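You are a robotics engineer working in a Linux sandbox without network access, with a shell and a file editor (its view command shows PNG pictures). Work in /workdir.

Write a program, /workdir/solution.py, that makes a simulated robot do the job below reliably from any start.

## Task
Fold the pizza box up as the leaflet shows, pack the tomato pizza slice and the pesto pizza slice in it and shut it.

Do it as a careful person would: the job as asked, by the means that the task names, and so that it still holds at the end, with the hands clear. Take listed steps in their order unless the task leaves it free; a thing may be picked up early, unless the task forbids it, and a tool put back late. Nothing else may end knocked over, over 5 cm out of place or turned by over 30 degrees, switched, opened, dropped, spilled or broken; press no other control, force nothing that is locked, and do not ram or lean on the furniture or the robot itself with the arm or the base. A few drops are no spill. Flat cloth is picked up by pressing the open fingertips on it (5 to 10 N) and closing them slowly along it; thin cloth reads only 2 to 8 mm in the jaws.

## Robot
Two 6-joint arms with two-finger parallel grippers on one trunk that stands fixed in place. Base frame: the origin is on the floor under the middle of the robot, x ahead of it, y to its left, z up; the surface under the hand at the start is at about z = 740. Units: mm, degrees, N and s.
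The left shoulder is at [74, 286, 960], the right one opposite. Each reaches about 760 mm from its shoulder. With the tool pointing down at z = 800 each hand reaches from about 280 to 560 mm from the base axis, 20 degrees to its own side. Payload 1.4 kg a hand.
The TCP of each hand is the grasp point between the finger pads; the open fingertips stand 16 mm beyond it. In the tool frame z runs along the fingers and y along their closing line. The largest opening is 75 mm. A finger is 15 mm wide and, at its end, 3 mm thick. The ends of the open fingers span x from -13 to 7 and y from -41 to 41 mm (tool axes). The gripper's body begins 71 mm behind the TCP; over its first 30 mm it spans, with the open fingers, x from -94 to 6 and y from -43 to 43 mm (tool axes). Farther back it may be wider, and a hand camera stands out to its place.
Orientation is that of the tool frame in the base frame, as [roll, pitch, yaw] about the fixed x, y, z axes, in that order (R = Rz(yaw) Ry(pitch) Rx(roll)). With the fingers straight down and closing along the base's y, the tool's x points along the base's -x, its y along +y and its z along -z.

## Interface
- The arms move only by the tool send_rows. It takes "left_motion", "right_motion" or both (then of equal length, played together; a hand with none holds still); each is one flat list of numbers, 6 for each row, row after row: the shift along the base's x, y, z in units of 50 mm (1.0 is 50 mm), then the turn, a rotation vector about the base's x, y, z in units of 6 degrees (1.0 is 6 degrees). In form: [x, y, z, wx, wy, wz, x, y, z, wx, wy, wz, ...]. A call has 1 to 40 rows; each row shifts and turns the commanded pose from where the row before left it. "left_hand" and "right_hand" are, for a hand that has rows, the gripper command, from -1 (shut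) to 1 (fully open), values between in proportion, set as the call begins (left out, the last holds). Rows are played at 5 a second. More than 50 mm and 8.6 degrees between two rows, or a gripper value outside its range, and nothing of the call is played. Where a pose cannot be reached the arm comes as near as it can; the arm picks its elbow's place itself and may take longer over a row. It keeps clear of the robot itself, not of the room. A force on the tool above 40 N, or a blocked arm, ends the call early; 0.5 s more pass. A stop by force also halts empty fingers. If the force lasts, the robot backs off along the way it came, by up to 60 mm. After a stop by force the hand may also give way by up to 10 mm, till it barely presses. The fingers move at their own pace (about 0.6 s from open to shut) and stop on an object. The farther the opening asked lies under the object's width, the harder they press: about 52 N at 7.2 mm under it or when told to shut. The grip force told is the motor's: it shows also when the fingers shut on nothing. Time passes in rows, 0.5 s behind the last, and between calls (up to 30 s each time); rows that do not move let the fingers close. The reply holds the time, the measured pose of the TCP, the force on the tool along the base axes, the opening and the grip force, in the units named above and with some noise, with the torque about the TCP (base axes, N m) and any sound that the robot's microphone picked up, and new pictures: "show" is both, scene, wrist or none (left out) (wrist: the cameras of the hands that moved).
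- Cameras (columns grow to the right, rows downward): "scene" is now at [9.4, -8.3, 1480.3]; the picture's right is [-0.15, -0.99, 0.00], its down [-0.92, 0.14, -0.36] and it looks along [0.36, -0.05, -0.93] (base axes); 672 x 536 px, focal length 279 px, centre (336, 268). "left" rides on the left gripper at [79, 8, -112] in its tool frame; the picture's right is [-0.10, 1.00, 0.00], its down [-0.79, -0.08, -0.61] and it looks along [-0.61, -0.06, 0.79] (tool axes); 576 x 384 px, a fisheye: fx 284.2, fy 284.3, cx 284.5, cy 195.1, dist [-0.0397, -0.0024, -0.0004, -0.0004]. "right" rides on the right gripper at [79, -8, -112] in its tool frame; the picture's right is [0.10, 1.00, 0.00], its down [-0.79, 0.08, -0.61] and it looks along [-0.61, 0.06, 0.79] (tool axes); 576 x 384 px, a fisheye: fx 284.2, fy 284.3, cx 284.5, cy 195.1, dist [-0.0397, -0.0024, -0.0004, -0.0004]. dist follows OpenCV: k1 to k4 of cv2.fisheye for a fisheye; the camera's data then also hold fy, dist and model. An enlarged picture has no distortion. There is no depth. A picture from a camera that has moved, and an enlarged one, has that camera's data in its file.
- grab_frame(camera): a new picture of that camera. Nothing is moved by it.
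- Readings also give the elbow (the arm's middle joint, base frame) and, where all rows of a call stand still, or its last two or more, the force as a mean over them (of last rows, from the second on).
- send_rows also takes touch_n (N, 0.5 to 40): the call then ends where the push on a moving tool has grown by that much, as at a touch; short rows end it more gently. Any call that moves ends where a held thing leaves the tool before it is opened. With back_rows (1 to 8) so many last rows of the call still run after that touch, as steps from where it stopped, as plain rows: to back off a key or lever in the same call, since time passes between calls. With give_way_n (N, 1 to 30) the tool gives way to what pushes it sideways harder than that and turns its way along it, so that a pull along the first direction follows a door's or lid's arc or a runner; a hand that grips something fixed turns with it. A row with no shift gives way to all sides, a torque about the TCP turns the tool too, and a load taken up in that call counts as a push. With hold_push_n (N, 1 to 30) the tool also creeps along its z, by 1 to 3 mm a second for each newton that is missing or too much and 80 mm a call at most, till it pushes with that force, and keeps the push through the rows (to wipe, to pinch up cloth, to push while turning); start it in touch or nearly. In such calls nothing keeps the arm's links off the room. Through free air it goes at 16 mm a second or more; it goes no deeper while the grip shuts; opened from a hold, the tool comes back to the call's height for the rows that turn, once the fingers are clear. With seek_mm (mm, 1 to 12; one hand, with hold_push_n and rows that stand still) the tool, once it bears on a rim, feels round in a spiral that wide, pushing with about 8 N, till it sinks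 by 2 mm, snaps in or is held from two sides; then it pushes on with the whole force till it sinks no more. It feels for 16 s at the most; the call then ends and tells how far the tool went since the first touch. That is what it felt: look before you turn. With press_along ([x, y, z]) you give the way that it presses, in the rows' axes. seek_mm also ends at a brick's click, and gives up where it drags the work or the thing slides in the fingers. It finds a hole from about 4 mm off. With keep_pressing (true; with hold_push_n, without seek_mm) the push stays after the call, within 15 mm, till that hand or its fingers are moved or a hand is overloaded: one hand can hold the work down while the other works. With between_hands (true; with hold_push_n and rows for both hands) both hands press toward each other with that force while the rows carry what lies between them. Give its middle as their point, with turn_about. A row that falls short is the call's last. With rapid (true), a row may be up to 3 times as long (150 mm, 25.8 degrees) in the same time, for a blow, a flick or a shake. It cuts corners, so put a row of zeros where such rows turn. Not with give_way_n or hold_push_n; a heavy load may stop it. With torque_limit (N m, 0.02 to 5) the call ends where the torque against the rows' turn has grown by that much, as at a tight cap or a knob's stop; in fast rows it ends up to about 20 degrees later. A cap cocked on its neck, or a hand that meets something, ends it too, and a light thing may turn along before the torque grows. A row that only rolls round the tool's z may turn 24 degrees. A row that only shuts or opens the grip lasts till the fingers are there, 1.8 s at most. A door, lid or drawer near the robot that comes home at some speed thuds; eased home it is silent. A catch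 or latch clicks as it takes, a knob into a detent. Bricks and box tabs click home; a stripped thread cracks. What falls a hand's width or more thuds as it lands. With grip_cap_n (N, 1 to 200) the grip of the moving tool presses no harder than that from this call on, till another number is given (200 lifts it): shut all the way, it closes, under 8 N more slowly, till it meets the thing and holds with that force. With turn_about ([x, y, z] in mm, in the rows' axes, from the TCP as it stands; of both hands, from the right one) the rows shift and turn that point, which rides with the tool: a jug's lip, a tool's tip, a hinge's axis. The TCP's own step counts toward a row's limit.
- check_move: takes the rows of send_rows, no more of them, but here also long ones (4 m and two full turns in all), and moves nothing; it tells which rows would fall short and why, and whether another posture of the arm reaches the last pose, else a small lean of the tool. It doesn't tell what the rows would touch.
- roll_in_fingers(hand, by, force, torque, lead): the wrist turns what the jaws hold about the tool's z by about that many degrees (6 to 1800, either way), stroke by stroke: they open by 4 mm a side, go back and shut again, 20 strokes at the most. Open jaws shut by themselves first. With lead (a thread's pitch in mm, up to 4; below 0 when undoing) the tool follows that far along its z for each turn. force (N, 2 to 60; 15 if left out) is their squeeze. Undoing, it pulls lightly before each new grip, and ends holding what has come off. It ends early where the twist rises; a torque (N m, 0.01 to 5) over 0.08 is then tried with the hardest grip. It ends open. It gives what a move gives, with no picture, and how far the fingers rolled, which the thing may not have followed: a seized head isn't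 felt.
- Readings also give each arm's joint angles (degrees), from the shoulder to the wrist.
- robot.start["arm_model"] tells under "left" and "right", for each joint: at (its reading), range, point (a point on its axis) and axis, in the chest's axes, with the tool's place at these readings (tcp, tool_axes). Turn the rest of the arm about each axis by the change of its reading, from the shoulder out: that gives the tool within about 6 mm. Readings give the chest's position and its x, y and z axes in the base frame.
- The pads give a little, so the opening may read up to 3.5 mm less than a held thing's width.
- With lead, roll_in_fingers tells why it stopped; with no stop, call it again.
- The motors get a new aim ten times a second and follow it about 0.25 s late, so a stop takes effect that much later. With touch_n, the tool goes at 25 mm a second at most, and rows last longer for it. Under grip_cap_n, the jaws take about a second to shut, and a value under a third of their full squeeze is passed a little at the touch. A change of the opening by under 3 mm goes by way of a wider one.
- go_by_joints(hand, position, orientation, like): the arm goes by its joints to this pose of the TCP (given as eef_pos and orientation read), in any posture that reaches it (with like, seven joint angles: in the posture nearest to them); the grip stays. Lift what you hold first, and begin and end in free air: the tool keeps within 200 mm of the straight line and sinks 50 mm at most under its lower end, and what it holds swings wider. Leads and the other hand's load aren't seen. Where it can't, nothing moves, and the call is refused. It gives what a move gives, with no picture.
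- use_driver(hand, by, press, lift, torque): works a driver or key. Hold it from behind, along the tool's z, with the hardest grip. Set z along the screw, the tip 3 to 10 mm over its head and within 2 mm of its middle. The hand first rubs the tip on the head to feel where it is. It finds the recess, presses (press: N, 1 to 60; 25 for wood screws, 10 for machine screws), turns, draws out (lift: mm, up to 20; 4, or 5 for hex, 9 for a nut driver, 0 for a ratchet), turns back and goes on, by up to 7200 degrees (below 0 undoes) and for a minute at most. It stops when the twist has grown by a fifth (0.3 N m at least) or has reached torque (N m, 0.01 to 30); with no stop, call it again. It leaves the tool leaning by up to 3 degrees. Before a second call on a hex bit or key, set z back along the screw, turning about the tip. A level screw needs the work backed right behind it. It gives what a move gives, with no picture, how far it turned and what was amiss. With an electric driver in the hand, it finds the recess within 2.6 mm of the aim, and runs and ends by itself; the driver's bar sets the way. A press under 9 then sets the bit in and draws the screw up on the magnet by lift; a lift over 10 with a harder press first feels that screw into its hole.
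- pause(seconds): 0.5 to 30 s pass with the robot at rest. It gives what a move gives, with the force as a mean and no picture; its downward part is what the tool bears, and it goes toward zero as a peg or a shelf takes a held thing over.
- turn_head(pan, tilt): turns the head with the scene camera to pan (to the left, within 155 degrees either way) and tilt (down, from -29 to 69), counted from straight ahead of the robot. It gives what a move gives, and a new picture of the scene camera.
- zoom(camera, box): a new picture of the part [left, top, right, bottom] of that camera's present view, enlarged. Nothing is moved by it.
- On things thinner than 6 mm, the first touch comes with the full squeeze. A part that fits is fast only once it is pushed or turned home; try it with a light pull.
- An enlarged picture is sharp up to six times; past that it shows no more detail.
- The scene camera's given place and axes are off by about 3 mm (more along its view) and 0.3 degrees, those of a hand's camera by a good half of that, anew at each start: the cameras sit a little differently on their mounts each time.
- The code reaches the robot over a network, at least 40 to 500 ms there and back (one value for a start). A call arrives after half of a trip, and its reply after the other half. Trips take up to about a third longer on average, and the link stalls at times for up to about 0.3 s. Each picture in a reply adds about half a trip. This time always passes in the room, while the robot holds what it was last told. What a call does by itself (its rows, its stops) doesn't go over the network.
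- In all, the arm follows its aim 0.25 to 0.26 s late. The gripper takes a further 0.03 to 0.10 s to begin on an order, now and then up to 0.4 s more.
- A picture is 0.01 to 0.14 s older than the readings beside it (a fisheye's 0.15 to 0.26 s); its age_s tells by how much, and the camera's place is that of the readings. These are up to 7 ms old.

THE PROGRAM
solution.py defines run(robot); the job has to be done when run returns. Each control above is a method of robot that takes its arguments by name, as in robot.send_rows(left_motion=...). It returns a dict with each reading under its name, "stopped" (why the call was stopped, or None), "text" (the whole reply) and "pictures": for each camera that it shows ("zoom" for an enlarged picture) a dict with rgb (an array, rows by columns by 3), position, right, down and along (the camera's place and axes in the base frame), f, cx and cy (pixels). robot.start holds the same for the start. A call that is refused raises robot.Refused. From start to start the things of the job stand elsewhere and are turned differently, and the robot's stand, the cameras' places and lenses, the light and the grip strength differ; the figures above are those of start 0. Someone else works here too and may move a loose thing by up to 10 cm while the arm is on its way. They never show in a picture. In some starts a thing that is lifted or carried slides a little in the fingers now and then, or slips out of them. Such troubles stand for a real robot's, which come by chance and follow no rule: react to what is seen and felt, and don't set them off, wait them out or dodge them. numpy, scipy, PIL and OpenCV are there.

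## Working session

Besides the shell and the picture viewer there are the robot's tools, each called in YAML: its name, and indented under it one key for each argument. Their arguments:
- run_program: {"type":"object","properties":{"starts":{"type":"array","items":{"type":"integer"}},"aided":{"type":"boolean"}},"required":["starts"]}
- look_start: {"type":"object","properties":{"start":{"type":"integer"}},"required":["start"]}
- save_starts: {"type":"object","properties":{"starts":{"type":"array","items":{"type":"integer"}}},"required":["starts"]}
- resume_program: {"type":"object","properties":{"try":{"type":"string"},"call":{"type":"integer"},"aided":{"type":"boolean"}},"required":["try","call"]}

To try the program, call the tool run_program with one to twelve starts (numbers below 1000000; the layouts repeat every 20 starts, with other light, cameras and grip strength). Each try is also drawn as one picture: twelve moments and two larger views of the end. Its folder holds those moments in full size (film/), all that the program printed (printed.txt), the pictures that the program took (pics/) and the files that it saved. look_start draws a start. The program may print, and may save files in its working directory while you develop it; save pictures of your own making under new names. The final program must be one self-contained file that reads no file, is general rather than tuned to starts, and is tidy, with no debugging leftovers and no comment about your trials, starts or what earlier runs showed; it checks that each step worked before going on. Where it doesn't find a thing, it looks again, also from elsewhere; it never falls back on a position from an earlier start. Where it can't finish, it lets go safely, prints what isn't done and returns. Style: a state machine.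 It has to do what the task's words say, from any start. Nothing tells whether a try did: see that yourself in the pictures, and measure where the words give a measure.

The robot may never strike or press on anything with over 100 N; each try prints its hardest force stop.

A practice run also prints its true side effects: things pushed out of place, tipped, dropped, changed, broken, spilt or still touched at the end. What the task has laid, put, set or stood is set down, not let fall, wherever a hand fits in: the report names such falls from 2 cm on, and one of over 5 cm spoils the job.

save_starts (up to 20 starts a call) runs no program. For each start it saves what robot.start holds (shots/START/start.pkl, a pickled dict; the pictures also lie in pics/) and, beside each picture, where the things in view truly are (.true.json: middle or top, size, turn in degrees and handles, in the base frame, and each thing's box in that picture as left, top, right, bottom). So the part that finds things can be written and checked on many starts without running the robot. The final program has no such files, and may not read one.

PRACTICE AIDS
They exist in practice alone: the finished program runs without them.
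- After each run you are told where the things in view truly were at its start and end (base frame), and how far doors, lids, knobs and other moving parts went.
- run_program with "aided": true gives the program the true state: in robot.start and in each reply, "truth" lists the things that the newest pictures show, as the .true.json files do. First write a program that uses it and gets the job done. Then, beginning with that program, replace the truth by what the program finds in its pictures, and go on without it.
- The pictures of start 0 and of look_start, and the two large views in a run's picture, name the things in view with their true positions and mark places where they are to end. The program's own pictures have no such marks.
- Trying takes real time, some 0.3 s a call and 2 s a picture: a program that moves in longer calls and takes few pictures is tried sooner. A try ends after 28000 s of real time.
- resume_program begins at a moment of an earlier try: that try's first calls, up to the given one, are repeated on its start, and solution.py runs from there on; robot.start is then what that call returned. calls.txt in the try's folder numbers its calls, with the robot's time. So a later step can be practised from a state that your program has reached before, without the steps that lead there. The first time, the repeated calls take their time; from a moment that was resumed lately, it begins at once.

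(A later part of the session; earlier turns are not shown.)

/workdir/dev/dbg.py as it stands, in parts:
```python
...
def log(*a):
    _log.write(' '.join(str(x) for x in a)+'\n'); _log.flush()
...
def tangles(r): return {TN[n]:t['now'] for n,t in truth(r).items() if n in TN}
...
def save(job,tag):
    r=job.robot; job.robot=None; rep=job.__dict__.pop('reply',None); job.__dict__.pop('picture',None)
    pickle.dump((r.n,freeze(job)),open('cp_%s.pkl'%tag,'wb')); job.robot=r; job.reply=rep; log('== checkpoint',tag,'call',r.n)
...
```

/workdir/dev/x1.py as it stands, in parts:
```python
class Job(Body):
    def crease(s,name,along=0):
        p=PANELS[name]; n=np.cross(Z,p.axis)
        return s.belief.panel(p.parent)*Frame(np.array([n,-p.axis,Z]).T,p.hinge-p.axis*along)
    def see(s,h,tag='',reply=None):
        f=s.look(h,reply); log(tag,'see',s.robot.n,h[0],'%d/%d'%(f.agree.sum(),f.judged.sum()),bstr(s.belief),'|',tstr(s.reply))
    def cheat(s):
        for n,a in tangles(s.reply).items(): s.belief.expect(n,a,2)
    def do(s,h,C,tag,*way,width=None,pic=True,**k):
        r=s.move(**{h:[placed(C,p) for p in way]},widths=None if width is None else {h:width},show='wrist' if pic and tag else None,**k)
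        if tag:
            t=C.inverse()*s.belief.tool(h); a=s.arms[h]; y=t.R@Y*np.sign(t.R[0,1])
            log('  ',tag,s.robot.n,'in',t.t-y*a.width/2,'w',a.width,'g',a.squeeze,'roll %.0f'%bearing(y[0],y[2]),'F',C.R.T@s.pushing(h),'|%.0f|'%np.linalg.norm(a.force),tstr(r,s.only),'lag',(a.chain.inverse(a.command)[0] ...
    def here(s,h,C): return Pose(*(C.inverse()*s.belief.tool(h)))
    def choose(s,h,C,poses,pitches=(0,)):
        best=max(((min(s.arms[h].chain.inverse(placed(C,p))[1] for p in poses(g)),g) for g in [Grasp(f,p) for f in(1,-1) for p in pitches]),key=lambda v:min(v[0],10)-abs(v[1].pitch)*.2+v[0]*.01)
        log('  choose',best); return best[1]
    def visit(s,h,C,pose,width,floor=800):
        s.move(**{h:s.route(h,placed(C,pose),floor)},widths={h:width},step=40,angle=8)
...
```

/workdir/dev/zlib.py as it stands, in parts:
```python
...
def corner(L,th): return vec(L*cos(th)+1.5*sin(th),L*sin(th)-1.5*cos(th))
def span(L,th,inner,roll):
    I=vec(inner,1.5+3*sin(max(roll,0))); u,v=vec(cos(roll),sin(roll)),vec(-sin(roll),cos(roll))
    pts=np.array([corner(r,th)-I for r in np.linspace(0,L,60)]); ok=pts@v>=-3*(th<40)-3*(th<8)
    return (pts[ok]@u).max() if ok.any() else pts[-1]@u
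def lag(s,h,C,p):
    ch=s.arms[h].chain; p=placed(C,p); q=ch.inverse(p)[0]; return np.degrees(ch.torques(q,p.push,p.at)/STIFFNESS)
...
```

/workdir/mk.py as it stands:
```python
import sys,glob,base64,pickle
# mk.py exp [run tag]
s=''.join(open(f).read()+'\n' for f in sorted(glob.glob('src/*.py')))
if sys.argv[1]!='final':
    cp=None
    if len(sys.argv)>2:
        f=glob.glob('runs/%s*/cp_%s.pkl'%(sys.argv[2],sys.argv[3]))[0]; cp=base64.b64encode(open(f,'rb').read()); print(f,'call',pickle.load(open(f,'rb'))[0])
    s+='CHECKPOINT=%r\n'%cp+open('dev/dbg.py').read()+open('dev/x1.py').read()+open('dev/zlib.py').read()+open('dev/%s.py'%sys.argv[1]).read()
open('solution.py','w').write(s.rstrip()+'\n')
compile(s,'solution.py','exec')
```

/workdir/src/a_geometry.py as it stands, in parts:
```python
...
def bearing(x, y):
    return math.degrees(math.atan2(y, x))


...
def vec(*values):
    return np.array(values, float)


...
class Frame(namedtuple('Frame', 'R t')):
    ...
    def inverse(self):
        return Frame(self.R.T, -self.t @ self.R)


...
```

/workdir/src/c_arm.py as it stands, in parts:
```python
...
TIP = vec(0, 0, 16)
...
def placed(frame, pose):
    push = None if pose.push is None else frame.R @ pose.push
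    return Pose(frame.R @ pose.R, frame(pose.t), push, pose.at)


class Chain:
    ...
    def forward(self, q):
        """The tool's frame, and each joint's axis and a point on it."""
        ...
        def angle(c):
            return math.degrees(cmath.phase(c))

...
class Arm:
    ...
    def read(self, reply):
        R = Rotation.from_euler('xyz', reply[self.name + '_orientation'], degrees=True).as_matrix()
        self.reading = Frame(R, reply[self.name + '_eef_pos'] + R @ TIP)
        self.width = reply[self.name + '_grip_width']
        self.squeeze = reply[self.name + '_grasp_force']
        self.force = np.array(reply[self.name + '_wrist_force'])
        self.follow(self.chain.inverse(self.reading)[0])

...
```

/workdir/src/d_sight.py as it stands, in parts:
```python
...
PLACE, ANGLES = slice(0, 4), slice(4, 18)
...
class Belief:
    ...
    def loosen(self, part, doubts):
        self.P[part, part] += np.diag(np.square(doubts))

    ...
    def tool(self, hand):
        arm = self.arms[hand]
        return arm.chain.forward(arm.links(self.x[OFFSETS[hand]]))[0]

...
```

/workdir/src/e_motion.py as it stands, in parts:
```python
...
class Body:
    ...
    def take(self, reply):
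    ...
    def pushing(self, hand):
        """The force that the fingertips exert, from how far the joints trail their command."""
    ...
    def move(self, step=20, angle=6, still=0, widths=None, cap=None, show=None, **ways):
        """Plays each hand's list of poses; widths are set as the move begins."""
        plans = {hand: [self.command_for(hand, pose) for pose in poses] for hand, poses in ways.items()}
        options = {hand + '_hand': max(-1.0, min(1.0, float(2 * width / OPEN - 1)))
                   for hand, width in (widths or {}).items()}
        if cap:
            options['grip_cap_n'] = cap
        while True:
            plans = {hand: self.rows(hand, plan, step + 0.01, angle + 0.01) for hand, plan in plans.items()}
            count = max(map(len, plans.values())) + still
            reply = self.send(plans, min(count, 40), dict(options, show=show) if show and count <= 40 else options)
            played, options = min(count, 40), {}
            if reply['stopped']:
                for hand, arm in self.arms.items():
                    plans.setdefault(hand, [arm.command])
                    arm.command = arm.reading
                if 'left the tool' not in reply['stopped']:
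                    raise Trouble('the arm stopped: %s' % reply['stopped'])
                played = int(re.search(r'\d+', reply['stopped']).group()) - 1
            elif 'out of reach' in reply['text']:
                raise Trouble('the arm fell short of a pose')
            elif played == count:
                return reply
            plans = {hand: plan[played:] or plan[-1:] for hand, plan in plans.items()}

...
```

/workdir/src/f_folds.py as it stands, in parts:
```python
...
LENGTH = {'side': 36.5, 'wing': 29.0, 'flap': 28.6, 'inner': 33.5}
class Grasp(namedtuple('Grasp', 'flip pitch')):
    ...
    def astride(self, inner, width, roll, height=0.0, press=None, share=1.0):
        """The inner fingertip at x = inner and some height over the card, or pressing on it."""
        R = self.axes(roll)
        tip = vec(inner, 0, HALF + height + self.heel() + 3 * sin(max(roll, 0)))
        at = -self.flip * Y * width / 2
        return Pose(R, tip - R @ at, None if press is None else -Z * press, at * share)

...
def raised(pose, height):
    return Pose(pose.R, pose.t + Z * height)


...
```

```bash
cd /workdir; for s in 16 17 19; do grep -v 'choose\|^REST\| see \|trim' runs/056_start$s/log.txt | grep -B2 'NOTE.*\(blocked\|40 N\)' | sed 's/the commanded pose.*//; s/(the readings.*//; s/T([^)]*)//' | cut -c1-135 | grep -v '^RES\|^--' | head -24; done; echo; cat runs/056_start{6,16,17,19}/log.txt | grep -o 'lag \[.*mm' | awk '{print $NF, $0}' | sort -rn | head -8
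```

```text
  stroke wing- th0 0 inner -40 r0 -3.0
   soft 8 in [-32.6  -0.4  -2.5] w 69.7 g 7.3 roll -1 F [ -0.8   0.2 -27.9] |26|   lag [ 1  6  2 -4  6  1] 48mm
  NOTE 9 stopped in row 4 (left hand): the force on the tool passed its limit at 40 N 
   soft 33 in [-31.7  -5.6  -3.2] w 72.3 g 5.1 roll -1 F [ -0.8   0.3 -25.1] |30|   lag [ 0  6  2 -3  5  0] 47mm
   set 34 in [-34.6  -4.4  -2.7] w 72.3 g 4.1 roll -1 F [ -4.2   0.2 -27.3] |33|   lag [ 0  6  1 -7  3  1] 38mm
  NOTE 35 stopped in row 1 (left hand): the force on the tool passed its limit at 40 N 
  stroke side- th0 0 inner -33 r0 -3.0
  NOTE 121 stopped in row 7 (left hand): the force on the tool passed its limit at 40 N 
  stroke side- th0 -1 inner -33 r0 -3.0
   soft 131 in [-24.    2.8  -3.1] w 72.7 g 5.7 roll -1 F [ -0.9  -0.3 -26.4] |30|   lag [ 0  5  2 -4 -5 -1] 36mm
  NOTE 132 stopped in row 11 (left hand): the force on the tool passed its limit at 40 N 
   set 158 in [-32.    4.7  -6.6] w 61.2 g 1.9 roll -4 F [ -4.9  -0.7 -27.3] |27|  side+=2 lag [ 0  7  9  4  5 -2] 126mm
   squeeze 159 in [-31.2   4.6  -6.2] w 61.2 g 13.6 roll -4 F [ -4.9  -0.7 -27.4] |27|  side+=2 lag [ 0  7  9  4  5 -2] 126mm
  NOTE 160 stopped in row 4 (left hand): the arm was blocked (hand on something outside); 
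  stroke side+ th0 7 inner -34 r0 -2.5
   soft 171 in [-51.7   4.3  -5.9] w 71.5 g 3.5 roll -1 F [ -3.3  -1.4 -12.1] |31|   lag [ 0 13 -7  3 -5  0] 74mm
  NOTE 172 stopped in row 8 (left hand): the arm was blocked (hand on something outside); 
t0 1797948102.7820945
  stroke wing- th0 -0 inner -40 r0 -3.0
  NOTE 8 stopped in row 4 (left hand): the force on the tool passed its limit at 40 N 
   set 92 in [-41.5   6.   -6.4] w 62.1 g 8.1 roll -4 F [ -4.9  -0.2 -26.6] |26|  wing+=2 lag [-1  8  7  3  6 -1] 115mm
   squeeze 93 in [-40.2   6.3  -5.9] w 61.7 g 15.1 roll -4 F [ -4.8  -0.2 -26.9] |26|  wing+=2 lag [-1  8  7  3  6 -1] 115mm
  NOTE 94 stopped in row 6 (left hand): the arm was blocked (hand on something outside); 
   set 105 in [-50.4   4.5  -9.9] w 54.3 g 0.2 roll -2 F [ -6.   -0.5 -25.9] |30|   lag [ 0  7  7  6  7 -1] 117mm
   squeeze 106 in [-34.8   4.1 -10.4] w 24.0 g 8.3 roll -2 F [ -6.   -0.4 -25.7] |30|   lag [ 0  7  7  6  7 -2] 116mm
  NOTE 107 stopped in row 5 (left hand): the arm was blocked (hand on something outside); 
   set 118 in [-54.1   0.5  -8.9] w 54.9 g 0.7 roll -6 F [ -5.7  -0.2 -25.8] |30|   lag [ 0  7  6  3  7 -1] 101mm
   squeeze 119 in [-40.2   1.4  -9.5] w 40.9 g 2.0 roll -5 F [ -5.8   0.  -25.4] |29|   lag [ 0  6  7  4  7 -1] 105mm
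  NOTE 120 stopped in row 6 (left hand): the arm was blocked (hand on something outside); 
  stroke side- th0 0 inner -33 r0 -3.0
  NOTE 140 stopped in row 7 (left hand): the force on the tool passed its limit at 40 N 
  stroke side- th0 -0 inner -33 r0 -3.0
   soft 150 in [-25.6   2.2  -4.3] w 71.8 g 3.5 roll -1 F [ -0.6   0.2 -25. ] |29|   lag [ 0  5  2 -3 -5  0] 39mm
  NOTE 151 stopped in row 6 (left hand): the force on the tool passed its limit at 40 N 
   set 162 in [-38.4 -10.   -8. ] w 65.0 g 4.2 roll -4 F [ -4.5   1.  -26.7] |30|  side+=2 lag [ 1  9  5  2 -5  1] 112mm
   squeeze 163 in [-38.   -9.9  -7.9] w 64.6 g 15.2 roll -4 F [ -4.5   0.9 -26.7] |29|  side+=2 lag [ 1  9  5  2 -5  1] 112mm
  NOTE 164 stopped in row 7 (left hand): the arm was blocked (hand on something outside); 
t0 1797948121.3044143
  stroke wing- th0 -0 inner -40 r0 -3.0
  NOTE 8 stopped in row 4 (left hand): the force on the tool passed its limit at 40 N 
   roll 14 94 in [-56.5  -1.4 -10.9] w 43.9 g 0.0 roll 9 F [ -4.4  -1.5 -23.7] |29|  wing+=7 lag [ 0  8  5 10  7 -3] 128mm
   roll 24 95 in [-56.8  -1.4 -10.6] w 21.5 g 0.1 roll 18 F [ -5.5  -1.4 -19.7] |26|  wing+=7 lag [ 0  6  5 14  8 -4] 138mm
  NOTE 96 stopped in row 3 (left hand): the arm was blocked (hand on something outside); 
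   set 107 in [-50.3  -1.5 -11.1] w 55.2 g 1.8 roll -5 F [ -5.6   0.2 -24.9] |30|   lag [-1  7  6  3  8 -1] 102mm
   squeeze 108 in [-29.9  -0.9 -12.1] w 33.6 g 2.0 roll -3 F [ -6.1   0.6 -24.4] |30|   lag [-1  6  6  4  9 -2] 108mm
  NOTE 109 stopped in row 6 (left hand): the arm was blocked (hand on something outside); 
   set 135 in [-38.9  -7.8  -4.7] w 54.8 g 0.0 roll -1 F [ -5.2   0.6 -26.1] |24|   lag [  2  10   3   8  -7 -18] 104mm
   squeeze 136 in [-35.1  -5.2  -4.3] w 40.6 g 0.0 roll -1 F [ -5.1   1.1 -26.5] |25|   lag [  1  10   2   7  -7 -18] 99mm
  NOTE 137 stopped in row 6 (left hand): the force on the tool passed its limit at 40 N 
   set 148 in [-43.3   0.9  -6.8] w 54.2 g 1.7 roll -5 F [ -5.9   0.2 -25.5] |27|   lag [-1  6  6  5 -8  0] 98mm
   squeeze 149 in [-30.1  -0.2  -7.8] w 41.0 g 2.8 roll -4 F [ -6.2  -0.  -24.8] |25|   lag [ 0  5  6  6 -8  0] 104mm
  NOTE 150 stopped in row 5 (left hand): the force on the tool passed its limit at 40 N 

148mm lag [  2   9   4  17  -8 -16] 148mm
146mm lag [-1  9  5 12  9 -4] 146mm
141mm lag [-1  9  5 10  8 -3] 141mm
141mm lag [-1  8  5 12  7 -4] 141mm
139mm lag [ 0  7  4 15  8 -4] 139mm
139mm lag [ 0  6  5 15  8 -4] 139mm
138mm lag [ 0  6  5 14  8 -4] 138mm
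137mm lag [-1  6  6 13  7 -3] 137mm
```

```bash
cd /workdir; python3 - <<'EOF'
s=open('src/e_motion.py').read()
s=s.replace("""            elif 'out of reach' in reply['text']:
                raise""","""            elif 'out of reach' in reply['text']:
                for hand in plans:
                    self.arms[hand].command = self.arms[hand].reading
                raise""")
open('src/e_motion.py','w').write(s)
EOF
cat > dev/z7.py <<'EOF'
def probe(s,h,name,N,P,S,r0=-3,hold=0,pitch=0,top=12):
    s.only=[name]; L=LENGTH[name.strip('+-')]; a=s.arms[h]; inner=L-69
    C=s.crease(name); g=s.choose(h,C,lambda g:[g.astride(inner,75,r0,45),g.astride(inner,75,r0),g.astride(inner,40,14)],(pitch,))
    def at(w,r,n,share,p): return g.astride(inner,w,r,0,n,share)._replace(push=vec(-p,0,-n))
    s.visit(h,C,g.astride(inner,75,r0,12),75,790); s.see(h); C=s.crease(name); out=[]
    def note(t):
        T=C.inverse()*s.belief.tool(h); y=T.R@Y*g.flip; F=C.R.T@s.pushing(h)
        out.append('%s r%.1f w%.1f g%.0f P%.0f N%.0f |%.0f| th%.1f'%(t,bearing(y[0],y[2]),a.width,a.squeeze,-F[0],-F[2],np.linalg.norm(a.force),tangles(s.reply).get(name,-99)))
    r=r0
    try:
        s.do(h,C,'',g.astride(inner,75,r0,-1),step=4); s.do(h,C,'',at(75,r0,N*.7,.6,0),step=6)
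        s.do(h,C,'',at(71,r0,N*.8,.75,P*.5),width=55,cap=5,still=3,step=6)
        inner=(C.inverse()*s.belief.tool(h))(-g.flip*Y*a.width/2)[0]
        s.do(h,C,'',at(a.width,r0,N,.85,P),step=6)
        s.do(h,C,'x',at(a.width,r0,N,.85,P),width=L+4,cap=S,still=1); note('sq')
        for r in np.arange(0,top+1,3):
            w=a.width; s.do(h,C,'x',at(a.width,r,N,min(1.3,1+r/20),P),angle=6,step=12); note('')
            if a.width<w-8: break
            if hold and r==3: s.take(s.robot.pause(seconds=hold)); s.do(h,C,'x',at(a.width,r,N,min(1.3,1+r/20),P)); note('held')
        w=a.width; s.do(h,C,'',at(w,r,N*.5,1,0),step=8); s.do(h,C,'',at(min(75,w+25),r,4,1,0),width=min(75,w+25),step=6,cap=200)
    except Trouble as e:
        out.append('STOP '+str(e)[40:80]); s.do(h,C,'',s.here(h,C),width=min(75,a.width+15),cap=200)
    p=s.here(h,C); s.do(h,C,'',raised(p,4),raised(p,14),g.astride(inner,75,r0,40),step=12); s.belief.loosen(PLACE,[10,10,3,0]); r=s.move(show='wrist',widths={h:75},**{h:[]}); s.cheat(); s.see(h,'REST',r)
    log('RES',name,'N%d P%d S%d r0 %d pitch %d'%(N,P,S,r0,pitch),'rest %.0f'%s.belief.angle(name),'\nRES    ',' | '.join(out))
def main(j):
    k=int(j.belief.x[0])>380
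    for i,n in enumerate(('wing-','flap','wing+','side-')):
        try:
            sets=[dict(N=16,P=2,S=10,hold=15),dict(N=18,P=3,S=14,r0=-6 if k else 0),dict(N=21,P=3,S=19)]
            for v in sets:
                if j.belief.angle(n)<4: probe(j,'left',n,**v)
        except Trouble as e: log('RES',n,'TROUBLE',e)
EOF
python3 mk.py z7
```

```text
(no output)
```

run_program:
  starts: [6,16]
  aided: true

```text
start 6: the program ran to its end; ended at 284 s after 153 calls; force stops 0; side effects: none; picture: runs/057_start6/film.png
truly, at the start (base frame, mm): pizza box middle [356.0, 120.0, 741.0], turned 1.0 degrees; tomato pizza slice middle [458.0, -245.0, 763.0], turned -113.0 degrees; pizza box inside top [356.0, 122.0, 743.0], turned 1.0 degrees; pesto pizza slice middle [547.0, -290.0, 763.0], turned -120.0 degrees; pizza box lid flap middle [352.0, 421.0, 741.0], turned to 0.0 degrees (shut 90.0, open 0.0); pizza box lid middle [353.0, 326.0, 741.0], turned to 0.0 degrees (shut 90.0, open 0.0); pizza box right lid wing middle [444.0, 330.0, 741.0], turned to 0.0 degrees (shut 90.0, open 0.0); pizza box left lid wing middle [262.0, 327.0, 741.0], turned to 0.0 degrees (shut 90.0, open 0.0); slim beaker middle [400.0, -790.0, 796.0], turned -90.0 degrees; pizza box back wall middle [354.0, 226.0, 741.0], turned to -0.0 degrees (shut 90.0, open 0.0); pizza box right back ear middle [454.0, 226.0, 741.0], turned to 0.0 degrees (shut 90.0, open 0.0); beaker ring middle [256.0, -839.0, 748.0], turned -82.0 degrees; pizza box left back ear middle [255.0, 223.0, 741.0], turned to 0.0 degrees (shut 90.0, open 0.0); spacer tube middle [430.0, -900.0, 790.0], turned -90.0 degrees; leaflet middle [656.0, 231.0, 873.0], turned -80.0 degrees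; serving board middle [502.0, -267.0, 746.0], turned -116.0 degrees
truly, at the end (base frame, mm): pizza box middle [354.0, 117.0, 742.0], turned 1.0 degrees; tomato pizza slice middle [458.0, -245.0, 763.0], turned -113.0 degrees; pizza box inside top [354.0, 119.0, 743.0], turned 1.0 degrees; pesto pizza slice middle [547.0, -290.0, 763.0], turned -120.0 degrees; pizza box left side middle [254.0, 115.0, 744.0], turned to 7.3 degrees (shut 90.0, open 0.0); pizza box left back ear middle [252.0, 219.0, 744.0], turned to 0.4 degrees (shut 90.0, open 0.0); pizza box left front ear middle [257.0, 9.0, 744.0], turned to 0.2 degrees (shut 90.0, open 0.0); pizza box back wall middle [351.0, 222.0, 742.0], turned to -0.0 degrees (shut 90.0, open 0.0); pizza box front wall middle [356.0, 12.0, 742.0], turned to 0.1 degrees (shut 90.0, open 0.0); pizza box wall top middle [357.0, -10.0, 742.0], turned to -0.0 degrees (shut 90.0, open 0.0); pizza box inner wall middle [357.0, -32.0, 742.0], turned to -0.0 degrees (shut 90.0, open 0.0); pizza box right side middle [454.0, 119.0, 742.0], turned to 0.3 degrees (shut 90.0, open 0.0); pizza box left lid wing middle [258.0, 323.0, 743.0], turned to 5.6 degrees (shut 90.0, open 0.0); pizza box right back ear middle [451.0, 224.0, 742.0], turned to 0.2 degrees (shut 90.0, open 0.0); pizza box right front ear middle [456.0, 13.0, 742.0], turned to 0.2 degrees (shut 90.0, open 0.0); pizza box lid middle [349.0, 322.0, 741.0], turned to 0.0 degrees (shut 90.0, open 0.0)
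truly, parts that move: pizza box lid flap turns from 90 (shut) to 0 (open) degrees: 0 at the start, 0 to 34.5 on the way, 13.2 at the end; pizza box lid turns from 90 (shut) to 0 (open) degrees: 0 at the start, -0.1 to 0.2 on the way, 0 at the end; pizza box right lid wing turns from 90 (shut) to 0 (open) degrees: 0 at the start, 0 to 18.7 on the way, 4.3 at the end; pizza box left lid wing turns from 90 (shut) to 0 (open) degrees: 0 at the start, -0.1 to 19.6 on the way, 5.6 at the end; pizza box back wall turns from 90 (shut) to 0 (open) degrees: -0 at the start, -0.2 to 0.1 on the way, -0 at the end; pizza box right back ear turns from 90 (shut) to 0 (open) degrees: 0 at the start, 0 to 0.2 on the way, 0.2 at the end; pizza box left back ear turns from 90 (shut) to 0 (open) degrees: 0 at the start, 0 to 0.4 on the way, 0.4 at the end; pizza box left side turns from 90 (shut) to 0 (open) degrees: 0 at the start, 0 to 25.4 on the way, 7.3 at the end

start 16: the program ran to its end; ended at 336 s after 173 calls; force stops 0; side effects: none; picture: runs/057_start16/film.png
truly, at the start (base frame, mm): pizza box middle [410.0, 166.0, 741.0], turned -8.0 degrees; tomato pizza slice middle [579.0, -154.0, 763.0], turned 41.0 degrees; pizza box inside top [410.0, 168.0, 743.0], turned -8.0 degrees; pesto pizza slice middle [518.0, -75.0, 763.0], turned 34.0 degrees; pizza box left side middle [311.0, 181.0, 741.0], turned to 0.0 degrees (shut 90.0, open 0.0); pizza box left front ear middle [296.0, 76.0, 741.0], turned to 0.0 degrees (shut 90.0, open 0.0); slim beaker middle [500.0, -690.0, 796.0], turned -90.0 degrees; pizza box left back ear middle [326.0, 284.0, 741.0], turned to 0.0 degrees (shut 90.0, open 0.0); pizza box front wall middle [395.0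, 62.0, 741.0], turned to -0.0 degrees (shut 90.0, open 0.0); beaker ring middle [357.0, -739.0, 748.0], turned -82.0 degrees; pizza box wall top middle [392.0, 41.0, 741.0], turned to 0.0 degrees (shut 90.0, open 0.0); pizza box inner wall middle [389.0, 19.0, 741.0], turned to 0.0 degrees (shut 90.0, open 0.0); pizza box back wall middle [425.0, 271.0, 741.0], turned to -0.0 degrees (shut 90.0, open 0.0); pizza box right side middle [509.0, 152.0, 741.0], turned to 0.0 degrees (shut 90.0, open 0.0); pizza box right front ear middle [494.0, 47.0, 741.0], turned to 0.0 degrees (shut 90.0, open 0.0); pizza box left lid wing middle [350.0, 385.0, 741.0], turned to 0.0 degrees (shut 90.0, open 0.0)
truly, at the end (base frame, mm): pizza box middle [390.0, 153.0, 741.0], turned -7.0 degrees; tomato pizza slice middle [579.0, -154.0, 763.0], turned 41.0 degrees; pizza box inside top [390.0, 154.0, 743.0], turned -7.0 degrees; pesto pizza slice middle [518.0, -75.0, 763.0], turned 34.0 degrees; pizza box left side middle [291.0, 164.0, 743.0], turned to 6.0 degrees (shut 90.0, open 0.0); pizza box left back ear middle [303.0, 268.0, 744.0], turned to 0.3 degrees (shut 90.0, open 0.0); pizza box left front ear middle [279.0, 59.0, 743.0], turned to 0.0 degrees (shut 90.0, open 0.0); pizza box back wall middle [402.0, 257.0, 742.0], turned to 0.1 degrees (shut 90.0, open 0.0); pizza box front wall middle [378.0, 48.0, 742.0], turned to 0.0 degrees (shut 90.0, open 0.0); pizza box wall top middle [375.0, 26.0, 742.0], turned to -0.0 degrees (shut 90.0, open 0.0); pizza box inner wall middle [373.0, 5.0, 742.0], turned to -0.0 degrees (shut 90.0, open 0.0); pizza box right side middle [490.0, 141.0, 742.0], turned to 0.3 degrees (shut 90.0, open 0.0); pizza box left lid wing middle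 [324.0, 370.0, 742.0], turned to 0.6 degrees (shut 90.0, open 0.0); pizza box right back ear middle [501.0, 245.0, 742.0], turned to 0.0 degrees (shut 90.0, open 0.0); pizza box right front ear middle [477.0, 36.0, 742.0], turned to 0.2 degrees (shut 90.0, open 0.0); pizza box lid middle [414.0, 357.0, 742.0], turned to -0.1 degrees (shut 90.0, open 0.0)
truly, parts that move: pizza box left side turns from 90 (shut) to 0 (open) degrees: 0 at the start, 0 to 24.6 on the way, 6 at the end; pizza box left front ear turns from 90 (shut) to 0 (open) degrees: 0 at the start, 0 to 0 on the way, 0 at the end; pizza box left back ear turns from 90 (shut) to 0 (open) degrees: 0 at the start, 0 to 0.3 on the way, 0.3 at the end; pizza box front wall turns from 90 (shut) to 0 (open) degrees: -0 at the start, -0 to 0.1 on the way, 0 at the end; pizza box wall top turns from 90 (shut) to 0 (open) degrees: 0 at the start, 0 to 0 on the way, -0 at the end; pizza box inner wall turns from 90 (shut) to 0 (open) degrees: 0 at the start, 0 to 0 on the way, -0 at the end; pizza box back wall turns from 90 (shut) to 0 (open) degrees: -0 at the start, -0.2 to 0.1 on the way, 0.1 at the end; pizza box right side turns from 90 (shut) to 0 (open) degrees: 0 at the start, 0 to 0.3 on the way, 0.3 at the end
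```

```bash
cd /workdir; sh L 2 | grep '^RES \|^===\|^TROUBLE' | cut -c5-330
```

```text
runs/057_start16
wing- N16 P2 S10 r0 -3 pitch 0 rest 1 
    sq r-1.8 w59.5 g10 P1 N15 |14| th0.2 |  r0.4 w59.4 g10 P0 N15 |16| th5.3 |  r3.2 w57.4 g0 P-0 N15 |12| th0.1 | held r3.9 w32.9 g0 P1 N16 |15| th0.4 |  r6.9 w32.8 g0 P1 N15 |15| th0.4 |  r9.6 w32.7 g0 P1 N13 |15| th0.4 |  r13.0 w32.7 g0 P1 N14 |14| th0.4
wing- N18 P3 S14 r0 -6 pitch 0 rest 1 
    sq r-4.0 w35.4 g3 P2 N19 |20| th0.6 |  r3.4 w34.0 g0 P3 N19 |18| th0.6 |  r5.5 w32.7 g0 P2 N18 |18| th0.6 |  r8.3 w32.6 g0 P2 N17 |18| th0.6 |  r11.5 w32.4 g0 P2 N17 |19| th0.6 |  r14.5 w32.4 g0 P3 N16 |18| th0.6
wing- N21 P3 S19 r0 -3 pitch 0 rest 0 
    sq r-1.7 w61.8 g16 P1 N20 |19| th0.6 |  r-0.0 w61.6 g16 P-0 N20 |20| th5.1 |  r3.0 w61.3 g16 P-0 N19 |20| th11.6 |  r5.1 w44.8 g0 P-1 N19 |18| th0.3
flap N16 P2 S10 r0 -3 pitch 0 rest 1 
    sq r-2.8 w55.1 g12 P0 N17 |14| th0.1 |  r-0.3 w54.7 g12 P0 N15 |17| th5.3 |  r3.0 w54.9 g10 P0 N14 |17| th11.8 | held r3.0 w54.3 g8 P0 N14 |15| th11.8 |  r5.8 w42.2 g0 P-0 N14 |15| th0.5
flap N18 P3 S14 r0 -6 pitch 0 rest 8 
    sq r-3.9 w38.7 g9 P2 N17 |16| th0.8 |  r1.3 w38.6 g14 P3 N15 |18| th8.6 |  r4.4 w38.5 g14 P3 N15 |17| th12.9 |  r6.9 w38.3 g12 P2 N15 |17| th16.7 |  r10.3 w37.7 g9 P3 N15 |13| th21.3 |  r13.2 w36.3 g9 P3 N14 |16| th24.7
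wing+ N16 P2 S10 r0 -3 pitch 0 rest 1 
    sq r-2.9 w64.6 g7 P1 N15 |15| th0.3 |  r-0.3 w64.5 g7 P0 N16 |16| th6.3 |  r1.6 w50.3 g0 P-0 N16 |15| th0.5
wing+ N18 P3 S14 r0 -6 pitch 0 rest 1 
    sq r-4.7 w37.1 g12 P2 N17 |17| th0.4 |  r1.9 w37.2 g10 P2 N18 |17| th9.6 |  r4.6 w34.9 g0 P2 N17 |16| th0.3 |  r7.7 w32.4 g0 P3 N16 |16| th0.3 |  r10.4 w32.4 g0 P3 N17 |16| th0.3 |  r13.2 w32.3 g0 P3 N16 |15| th0.3
wing+ N21 P3 S19 r0 -3 pitch 0 rest 0 
    sq r-2.9 w55.7 g16 P1 N20 |20| th2.1 |  r-0.2 w55.6 g15 P1 N19 |21| th7.3 |  r2.8 w55.1 g15 P1 N19 |20| th13.2 |  r4.3 w34.8 g0 P-0 N19 |19| th0.2
side- N16 P2 S10 r0 -3 pitch 0 rest -0 
    sq r-1.7 w60.8 g7 P1 N15 |16| th0.4 |  r0.4 w60.8 g6 P0 N15 |15| th4.5 |  r3.3 w57.4 g12 P-0 N14 |15| th8.1 | held r3.7 w57.0 g10 P0 N15 |15| th8.5 |  r5.9 w41.7 g0 P-0 N14 |14| th0.3
side- N18 P3 S14 r0 -6 pitch 0 rest -0 
    sq r-3.8 w40.6 g1 P2 N20 |21| th0.3 |  r3.0 w39.8 g0 P2 N18 |19| th0.3 |  r5.4 w39.8 g0 P2 N18 |20| th0.3 |  r8.5 w39.8 g0 P2 N17 |19| th0.3 |  r11.6 w39.3 g0 P2 N18 |17| th0.3 |  r14.4 w39.4 g0 P2 N17 |18| th0.3
side- N21 P3 S19 r0 -3 pitch 0 rest 5 
    sq r-2.0 w62.0 g15 P1 N18 |19| th0.5 |  r0.6 w61.9 g15 P0 N19 |18| th5.2 |  r3.5 w61.5 g16 P-0 N18 |17| th10.2 |  r6.4 w60.9 g15 P-0 N18 |17| th15.2 |  r9.8 w57.8 g11 P-0 N18 |17| th20.1 |  r13.0 w54.8 g10 P0 N18 |20| th24.6
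runs/057_start6
wing- N16 P2 S10 r0 -3 pitch 0 rest 0 
    sq r-2.5 w53.5 g10 P0 N14 |15| th0.0 |  r0.1 w53.2 g10 P0 N14 |15| th5.4 |  r3.2 w53.0 g8 P0 N13 |16| th11.1 | held r3.2 w52.8 g8 P0 N13 |15| th11.0 |  r5.4 w38.1 g0 P-0 N12 |13| th0.4
wing- N18 P3 S14 r0 0 pitch 0 rest 0 
    sq r0.1 w34.4 g6 P1 N16 |15| th0.0 |  r2.6 w32.7 g0 P2 N20 |20| th0.2 |  r5.1 w32.5 g0 P2 N18 |24| th0.2 |  r8.1 w32.5 g0 P2 N17 |19| th0.2 |  r10.8 w32.4 g0 P2 N15 |19| th0.2 |  r13.9 w32.4 g0 P3 N15 |17| th0.2
wing- N21 P3 S19 r0 -3 pitch 0 rest 5 
    sq r-1.7 w64.2 g17 P1 N20 |22| th0.4 |  r0.4 w63.8 g15 P0 N18 |22| th5.8 |  r3.6 w63.4 g16 P-0 N20 |21| th13.4 |  r6.5 w63.0 g16 P-0 N18 |20| th19.6 |  r8.4 w45.9 g0 P-0 N17 |18| th5.5
flap N16 P2 S10 r0 -3 pitch 0 rest 1 
    sq r-2.5 w66.8 g6 P0 N15 |14| th0.0 |  r-1.0 w62.6 g11 P-1 N15 |15| th1.8 |  r1.4 w45.2 g0 P-1 N14 |14| th1.0
flap N18 P3 S14 r0 0 pitch 0 rest 1 
    sq r-0.9 w69.6 g14 P0 N16 |18| th1.6 |  r-0.9 w69.6 g14 P-0 N16 |17| th1.7 |  r1.0 w53.8 g0 P-1 N16 |16| th1.1
flap N21 P3 S19 r0 -3 pitch 0 rest 14 
    sq r-2.4 w64.9 g16 P0 N21 |21| th1.3 |  r-0.4 w64.6 g16 P0 N19 |22| th5.5 |  r2.6 w64.2 g16 P-0 N18 |21| th12.6 |  r5.7 w63.4 g16 P-1 N18 |19| th20.0 |  r8.7 w62.8 g15 P-0 N17 |22| th27.4 |  r12.8 w54.1 g10 P1 N16 |16| th34.5
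wing+ N16 P2 S10 r0 -3 pitch 0 rest 4 
    sq r-3.0 w57.6 g8 P1 N15 |15| th1.0 |  r-0.4 w57.5 g7 P0 N16 |15| th6.2 |  r2.6 w56.9 g6 P-0 N16 |16| th12.1 | held r2.9 w56.6 g9 P0 N15 |15| th12.7 |  r5.8 w56.3 g8 P-0 N15 |17| th18.7 |  r7.1 w32.4 g0 P-1 N16 |15| th4.3
side- N16 P2 S10 r0 -3 pitch 0 rest 0 
    sq r-2.0 w54.6 g11 P0 N15 |15| th0.2 |  r0.1 w54.5 g11 P-0 N14 |15| th4.2 |  r3.1 w54.3 g10 P-0 N14 |16| th8.7 | held r3.2 w54.0 g9 P-0 N14 |17| th8.8 |  r5.9 w54.1 g8 P-0 N13 |15| th13.0 |  r8.7 w48.4 g0 P-0 N13 |17| th0.5 |  r11.8 w40.7 g0 P0 N13 |14| th0.6
side- N18 P3 S14 r0 0 pitch 0 rest -0 
    sq r0.3 w54.8 g4 P0 N16 |15| th-0.0 |  r0.1 w42.9 g4 P1 N17 |15| th0.0
side- N21 P3 S19 r0 -3 pitch 0 rest 7 
    sq r-1.8 w62.6 g16 P0 N18 |20| th0.6 |  r-0.1 w62.6 g15 P-0 N18 |17| th4.3 |  r2.6 w62.0 g16 P-1 N18 |19| th9.2 |  r5.9 w61.7 g16 P-1 N18 |19| th14.9 |  r8.7 w61.3 g16 P-1 N17 |20| th19.9 |  r11.9 w59.8 g15 P-0 N17 |20| th25.4
```

```bash
cd /workdir; cat > dev/zs.py <<'EOF'
def stroke(s,h,name,goal,N=22,P=4.5,S=15,hold=0,R=24,D=20,along=0):
    s.only=[name] if name!='top' else ['inner','top','front']; L=LENGTH[name.strip('+-')]; a=s.arms[h]; tops=[]
    def plan(th):
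        E=corner(L,th); d=min(D,E[1]+1.5)
        for inner in np.arange(-50,0,.5):
            V=E-(inner,1.5); r0=bearing(*V)-math.degrees(math.asin(d/np.linalg.norm(V)))
            if math.sqrt(V@V-d*d)<70: return inner,(r0-.5 if th<15 else max(r0,0))
    C=s.crease(name,along); th0=s.belief.angle(name); inner,r0=plan(th0)
    g=s.choose(h,C,lambda g:[g.astride(inner,75,r0,45),g.astride(inner,75,r0),g.astride(inner,40,R)],(0,-10,10))
    trim=np.zeros(3)
    def at(w,r,n,share,p):
        q=g.astride(inner,w,r,0,n,share)._replace(push=vec(-p,0,-n)+trim*min(1,n/N)); W=placed(C,q); ch=a.chain; j=ch.inverse(W)[0]
        far=np.linalg.norm(ch.forward(j+lag(s,h,C,q))[0](-TIP)-W.t+W.R@TIP); return q._replace(push=q.push*min(1,130/far))
    s.visit(h,C,g.astride(inner,75,r0,25),75,790); s.see(h); C=s.crease(name,along); inner,r0=plan(s.belief.angle(name))
    s.do(h,C,'',g.astride(inner,75,r0,8)); s.see(h); C=s.crease(name,along); th0=s.belief.angle(name); inner,r0=plan(th0); b0=s.belief.x[:2].copy()
    low=th0<15; note=''; r=r0
    try:
        s.do(h,C,'',g.astride(inner,75,r0,-1),at(75,r0,N*.7,.6 if low else 1,0),step=5)
        s.do(h,C,'soft',at(71,r0,N*.85,.7 if low else 1,P*.5),width=58,cap=5,still=2,step=5,pic=False)
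        if th0<4: inner=max(inner,(C.inverse()*s.belief.tool(h))(-g.flip*Y*a.width/2)[0])
        s.do(h,C,'',at(a.width,r0,N*.9,.85 if low else 1,P),step=6)
        trim+=np.clip((vec(-P,0,-N*.9)-C.R.T@s.pushing(h))*(1,0,1),-4,4)
        tip=corner(.78*L,goal)-(inner,1.5); wf=np.linalg.norm(tip); rf=min(R,bearing(*tip)); first=th0<10 or not goal
        s.do(h,C,'squeeze',at(a.width,r0,N,.9 if low else 1,P),width=L+4 if first else wf,cap=S if th0<10 else S-1.5,pic=False,still=2,step=5); note='g%.0f w%.0f'%(a.squeeze,a.width)
        for r in ([9,19] if first else [14,R]):
            w=a.width; s.do(h,C,'roll %d'%r,at(a.width-1,r,N,1.4,P),angle=3,step=8); tops.append(round(tangles(s.reply).get(name,-99)))
            if first and a.squeeze<3: break
        if not first and a.width<span(L,100,inner,R):
            s.do(h,C,'more %.0f'%wf,at(a.width-2,r,N,1.2,P),cap=22,angle=3,step=4,still=2); r=rf; tops.append(round(tangles(s.reply).get(name,-99)))
            s.do(h,C,'flat %.0f'%rf,at(wf,r,N*.8,.7,P/2),angle=3,step=4,still=1); tops.append(round(tangles(s.reply).get(name,-99)))
            if hold: s.take(s.robot.pause(seconds=hold))
        w=a.width; s.do(h,C,'',at(w,r,N*.5,1,0),step=8); s.do(h,C,'',at(min(75,w+25),r,4,1,0),width=min(75,w+25),step=6,cap=200)
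    except Trouble as e:
        note+=' STOP '+str(e)[40:80]; s.do(h,C,'',s.here(h,C),width=min(75,a.width+15),cap=200)
    p=s.here(h,C); s.do(h,C,'',raised(p,4),raised(p,14),g.astride(inner,75,r0,40),step=12); s.belief.loosen(PLACE,[10,10,3,0]); r=s.move(show='wrist',widths={h:75},**{h:[]}); s.cheat(); s.see(h,'REST',r)
    log('RES',name,'N%d S%.1f'%(N,S),'th0 %.0f'%th0,tops,'rest %.0f'%s.belief.angle(name),'shift %.0f'%np.linalg.norm(s.belief.x[:2]-b0),note)
def fold(j,h,name,goal,rest,hold=0):
    for i in range(8):
        if j.belief.angle(name)>rest: return
        stroke(j,h,name,goal,hold=hold,along=[0,15,-15][i%3]*(j.belief.angle(name)<4))
EOF
sed -i "s#open('dev/zlib.py').read()+#open('dev/zlib.py').read()+open('dev/zs.py').read()+#" mk.py
cat > dev/z6.py <<'EOF'
def main(j):
    fold(j,'left','wing-',165,87,5); save(j,'w1'); fold(j,'left','wing+',165,87,5); save(j,'w2'); fold(j,'left','flap',120,55,0)
EOF
python3 mk.py z6 054 placed
```

```text
runs/054_start6/cp_placed.pkl call 283
```

resume_program:
  try: "054_start6"
  call: 283
  aided: true

```text
start 6: the program ran to its end; ended at 1291 s after 173 calls; force stops 0; side effects: none; picture: runs/058_start6/film.png
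truly, at the start (base frame, mm): pizza box middle [356.0, 120.0, 741.0], turned 1.0 degrees; tomato pizza slice middle [458.0, -245.0, 763.0], turned -113.0 degrees; pizza box inside top [356.0, 122.0, 743.0], turned 1.0 degrees; pesto pizza slice middle [547.0, -290.0, 763.0], turned -120.0 degrees; pizza box lid flap middle [352.0, 421.0, 741.0], turned to 0.0 degrees (shut 90.0, open 0.0); pizza box lid middle [353.0, 326.0, 741.0], turned to 0.0 degrees (shut 90.0, open 0.0); pizza box right lid wing middle [444.0, 330.0, 741.0], turned to 0.0 degrees (shut 90.0, open 0.0); pizza box left lid wing middle [262.0, 327.0, 741.0], turned to 0.0 degrees (shut 90.0, open 0.0); slim beaker middle [400.0, -790.0, 796.0], turned -90.0 degrees; pizza box back wall middle [354.0, 226.0, 741.0], turned to -0.0 degrees (shut 90.0, open 0.0); pizza box right back ear middle [454.0, 226.0, 741.0], turned to 0.0 degrees (shut 90.0, open 0.0); beaker ring middle [256.0, -839.0, 748.0], turned -82.0 degrees; pizza box left back ear middle [255.0, 223.0, 741.0], turned to 0.0 degrees (shut 90.0, open 0.0); spacer tube middle [430.0, -900.0, 790.0], turned -90.0 degrees; leaflet middle [656.0, 231.0, 873.0], turned -80.0 degrees; serving board middle [502.0, -267.0, 746.0], turned -116.0 degrees
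truly, at the end (base frame, mm): pizza box middle [289.0, 35.0, 742.0], turned -3.0 degrees; tomato pizza slice middle [458.0, -245.0, 763.0], turned -113.0 degrees; pizza box inside top [290.0, 37.0, 743.0], turned -3.0 degrees; pesto pizza slice middle [547.0, -290.0, 763.0], turned -120.0 degrees; pizza box lid flap middle [306.0, 329.0, 754.0], turned to 57.8 degrees (shut 90.0, open 0.0); pizza box lid middle [301.0, 240.0, 741.0], turned to 0.0 degrees (shut 90.0, open 0.0); pizza box right lid wing middle [376.0, 238.0, 755.0], turned to 98.5 degrees (shut 90.0, open 0.0); pizza box left lid wing middle [226.0, 247.0, 755.0], turned to 95.2 degrees (shut 90.0, open 0.0); pizza box back wall middle [295.0, 140.0, 742.0], turned to -0.0 degrees (shut 90.0, open 0.0); pizza box right back ear middle [355.0, 115.0, 760.0], turned to 88.4 degrees (shut 90.0, open 0.0); pizza box left back ear middle [234.0, 122.0, 760.0], turned to 87.7 degrees (shut 90.0, open 0.0); pizza box right side middle [371.0, 30.0, 760.0], turned to 88.9 degrees (shut 90.0, open 0.0); pizza box left side middle [208.0, 39.0, 760.0], turned to 88.7 degrees (shut 90.0, open 0.0); serving board middle [502.0, -267.0, 746.0], turned -116.0 degrees; leaflet middle [656.0, 231.0, 873.0], turned -80.0 degrees; pizza box inner wall middle [285.0, -45.0, 762.0], turned to 100.1 degrees (shut 90.0, open 0.0)
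truly, parts that move: pizza box lid flap turns from 90 (shut) to 0 (open) degrees: 0 at the start, 0 to 102.4 on the way, 57.8 at the end; pizza box lid turns from 90 (shut) to 0 (open) degrees: 0 at the start, 0 to 0.2 on the way, 0 at the end; pizza box right lid wing turns from 90 (shut) to 0 (open) degrees: 0 at the start, 0 to 165.2 on the way, 98.5 at the end; pizza box left lid wing turns from 90 (shut) to 0 (open) degrees: 0 at the start, 0 to 160.2 on the way, 95.2 at the end; pizza box back wall turns from 90 (shut) to 0 (open) degrees: -0 at the start, -0.2 to -0 on the way, -0 at the end; pizza box right back ear turns from 90 (shut) to 0 (open) degrees: 0 at the start, 0 to 89 on the way, 88.4 at the end; pizza box left back ear turns from 90 (shut) to 0 (open) degrees: 0 at the start, 0 to 88.3 on the way, 87.7 at the end; pizza box wall top turns from 90 (shut) to 0 (open) degrees: 76.5 at the start, 76.5 to 78.5 on the way, 78.5 at the end
```

```bash
cd /workdir; sh L | grep '^RES \|^==\|^TROUBLE\|NOTE' | cut -c1-150;  sh L | tail -3 | cut -c1-300
```

```text
=== runs/058_start6
RES wing- N22 S15.0 th0 -1 [23, 43] rest 19 shift 2 g9 w56
RES wing- N22 S15.0 th0 19 [52, 72, 59, 52] rest 38 shift 11 g12 w63
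RES wing- N22 S15.0 th0 39 [109, 124, 124, 125] rest 75 shift 5 g9 w63
RES wing- N22 S15.0 th0 74 [159, 150, 150, 160] rest 96 shift 1 g10 w48
== checkpoint w1 call 348
RES wing+ N22 S15.0 th0 -0 [26, 18] rest 19 shift 12 g16 w59
RES wing+ N22 S15.0 th0 19 [55, 67] rest 37 shift 22 g10 w65
RES wing+ N22 S15.0 th0 36 [103, 110, 111, 103] rest 65 shift 18 g5 w46
RES wing+ N22 S15.0 th0 63 [137, 151, 152, 165] rest 98 shift 12 g9 w50
== checkpoint w2 call 410
RES flap N22 S15.0 th0 1 [24, 22] rest 19 shift 16 g10 w64
RES flap N22 S15.0 th0 18 [54, 62, 49, 50] rest 32 shift 30 g9 w69
RES flap N22 S15.0 th0 32 [75, 102, 102, 102] rest 59 shift 15 g8 w67
== checkpoint end call 456
REST see 456 l 141/186 B(292,34,-3.4) be+=88 be-=88 flap=59 front=95 fe+=88 fe-=90 inner=100 side+=89 side-=89 top=78 wing+=100 wing-=95 | T(289,35,1,-3,0) be+=88 be-=88 flap=58 inner=100 side+=89 side-=89 wing+=98 wing-=95
RES flap N22 S15.0 th0 32 [75, 102, 102, 102] rest 59 shift 15 g8 w67
== checkpoint end call 456
```

```bash
cd /workdir; sh L | grep -v ' see \|choose\|^REST' | sed -n '7,14p;29,48p;56,68p' | sed 's/lag.*\] //' | cut -c1-130
```

```text
   soft 303 in [-32.2  -2.2  -1.3] w 64.5 g 6.9 roll 1 F [  0.1  -0.5 -15.2] |12| T(345,104,1,-6,0) wing-=19 23mm
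   squeeze 305 in [-33.4  -2.5  -1.5] w 63.4 g 12.0 roll 2 F [ -3.7  -0.6 -22.6] |23| T(345,104,1,-6,0) wing-=20 32mm
   roll 14 306 in [-34.5  -2.5  -2. ] w 57.9 g 9.3 roll 14 F [ -3.5  -1.1 -20. ] |20| T(345,104,1,-6,0) wing-=52 61mm
   roll 24 307 in [-33.1  -4.9  -2.4] w 39.4 g 5.0 roll 24 F [ -4.8  -0.5 -20.5] |19| T(350,102,1,-7,0) wing-=72 87mm
   more 21 308 in [-34.3  -6.7  -2.5] w 23.7 g 13.1 roll 24 F [ -6.1  -0.  -21.4] |22| T(358,99,1,-11,0) wing-=59 97mm
   flat 16 309 in [-33.1  -4.5  -1.2] w 23.3 g 12.8 roll 18 F [ -4.7   1.  -18.6] |17| T(358,99,1,-11,0) wing-=52 65mm
RES wing- N22 S15.0 th0 19 [52, 72, 59, 52] rest 38 shift 11 g12 w63
   soft 320 in [-39.2  -1.   -1.6] w 66.6 g 6.7 roll 1 F [  0.3  -0.6 -15.7] |12| T(359,98,1,-12,0) wing-=38 29mm
   soft 354 in [-37.8   0.9  -4.1] w 64.8 g 3.5 roll -3 F [ -0.7  -0.1 -16.6] |16| T(366,96,1,-14,0)  57mm
   squeeze 356 in [-42.6   2.8  -5. ] w 58.8 g 15.6 roll -4 F [ -4.3  -0.1 -21.2] |19| T(364,96,1,-13,0) wing+=2 90mm
   roll 9 357 in [-43.6   1.8  -5. ] w 57.2 g 15.7 roll 8 F [ -3.7  -0.3 -19.4] |20| T(364,96,1,-13,0) wing+=26 110mm
   roll 19 358 in [-46.5  -1.2  -4.8] w 44.8 g 0.0 roll 16 F [ -3.4  -0.7 -17.8] |16| T(359,97,1,-12,0) wing+=18 116mm
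RES wing+ N22 S15.0 th0 -0 [26, 18] rest 19 shift 12 g16 w59
   soft 368 in [-41.7   3.2  -3.1] w 66.5 g 5.3 roll -1 F [  0.3  -0.5 -17.4] |15| T(355,98,1,-12,0) wing+=19 52mm
   squeeze 370 in [-47.6   2.8  -4.4] w 65.2 g 10.1 roll -1 F [ -4.   -0.4 -21.6] |20| T(355,98,1,-12,0) wing+=21 91mm
   roll 14 371 in [-46.9   0.5  -4.2] w 57.3 g 9.3 roll 12 F [ -3.9  -0.6 -20. ] |19| T(355,98,1,-12,0) wing+=55 119mm
   roll 24 372 in [-54.1  -0.1  -3.6] w 45.9 g 3.8 roll 20 F [ -2.8  -1.1 -17.9] |16| T(343,99,1,-10,0) wing+=67 114mm
RES wing+ N22 S15.0 th0 19 [55, 67] rest 37 shift 22 g10 w65
   soft 382 in [-45.7   2.7  -2.6] w 67.0 g 3.7 roll -0 F [  0.1  -0.4 -16.5] |12| T(328,96,1,-5,0) wing+=35 43mm
   squeeze 384 in [-44.4   4.2  -3.6] w 46.1 g 5.0 roll -2 F [ -3.9  -0.6 -21.3] |18| T(326,96,1,-4,0) wing+=58 80mm
   roll 14 385 in [-55.6   2.6  -3.6] w 26.5 g 3.5 roll 10 F [ -4.2  -0.8 -19.9] |18| T(314,96,1,-3,0) wing+=103 109mm
   roll 24 386 in [-64.4  -0.   -4. ] w 25.9 g 0.2 roll 19 F [ -2.8  -1.2 -17.9] |16| T(306,96,1,-3,0) wing+=110 113mm
   more 25 387 in [-62.6   0.3  -3.3] w 25.8 g 0.0 roll 20 F [ -3.2  -1.1 -17.4] |16| T(306,96,1,-3,0) wing+=111 114mm
   flat 13 388 in [-63.4   2.3  -2.5] w 25.9 g 2.9 roll 10 F [ -3.2  -0.5 -17.5] |13| T(304,96,1,-3,0) wing+=103 85mm
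RES wing+ N22 S15.0 th0 36 [103, 110, 111, 103] rest 65 shift 18 g5 w46
   soft 399 in [-51.8   5.2  -2. ] w 57.6 g 0.7 roll 1 F [  0.5  -0.8 -16.7] |13| T(303,97,1,-3,0) wing+=78 37mm
   squeeze 401 in [-58.4   4.4  -3. ] w 50.0 g 8.7 roll 1 F [ -4.2  -0.6 -21.2] |18| T(303,97,1,-3,0) wing+=94 82mm
   roll 14 402 in [-68.4   2.7  -3. ] w 40.9 g 5.5 roll 10 F [ -3.2  -1.4 -22.2] |18| T(294,97,1,-2,0) wing+=137 99mm
   roll 9 419 in [-40.7   0.6  -0.2] w 61.4 g 13.5 roll 7 F [ -2.   -0.  -19.4] |17| T(292,93,0,-2,0) flap=24 35mm
   roll 19 420 in [-40.4  -0.1   0.2] w 49.9 g 0.1 roll 16 F [ -2.3  -0.2 -18.8] |10| T(292,84,1,-2,0) flap=22 39mm
RES flap N22 S15.0 th0 1 [24, 22] rest 19 shift 16 g10 w64
   soft 430 in [-41.7  -1.5  -1.4] w 70.2 g 7.6 roll -0 F [  1.2   0.2 -17.4] |12| T(292,82,1,-2,0) flap=19 17mm
   squeeze 432 in [-47.1  -2.4  -1.3] w 69.2 g 8.7 roll -1 F [ -3.9   0.3 -21.3] |17| T(292,81,1,-2,0) flap=19 34mm
   roll 14 433 in [-44.3  -2.7  -1. ] w 59.6 g 7.9 roll 12 F [ -3.   -0.1 -19.4] |16| T(293,79,1,-2,0) flap=54 38mm
   roll 24 434 in [-44.7  -4.9  -1.1] w 41.4 g 4.7 roll 20 F [ -4.4  -0.5 -17.1] |17| T(292,62,1,-3,0) flap=62 46mm
   more 38 435 in [-53.1  -6.2  -1.5] w 37.6 g 2.7 roll 20 F [ -5.6  -0.7 -18.4] |18| T(290,49,1,-3,0) flap=49 53mm
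   flat 24 436 in [-52.5  -6.2  -1.2] w 37.5 g 1.5 roll 21 F [ -3.5  -0.4 -15.3] |16| T(290,48,0,-3,0) flap=50 40mm
RES flap N22 S15.0 th0 18 [54, 62, 49, 50] rest 32 shift 30 g9 w69
   soft 446 in [-44.   -0.6  -0.8] w 68.7 g 4.7 roll -0 F [  1.2   0.1 -17.9] |13| T(290,49,1,-3,0) flap=32 17mm
   squeeze 448 in [-48.4  -1.3  -0.8] w 67.1 g 8.3 roll -1 F [ -4.    0.1 -21.9] |18| T(290,49,0,-3,0) flap=32 30mm
   roll 14 449 in [-47.   -1.1  -0.6] w 55.1 g 4.5 roll 11 F [ -3.   -0.5 -18.2] |14| T(290,47,1,-3,0) flap=75 34mm
```

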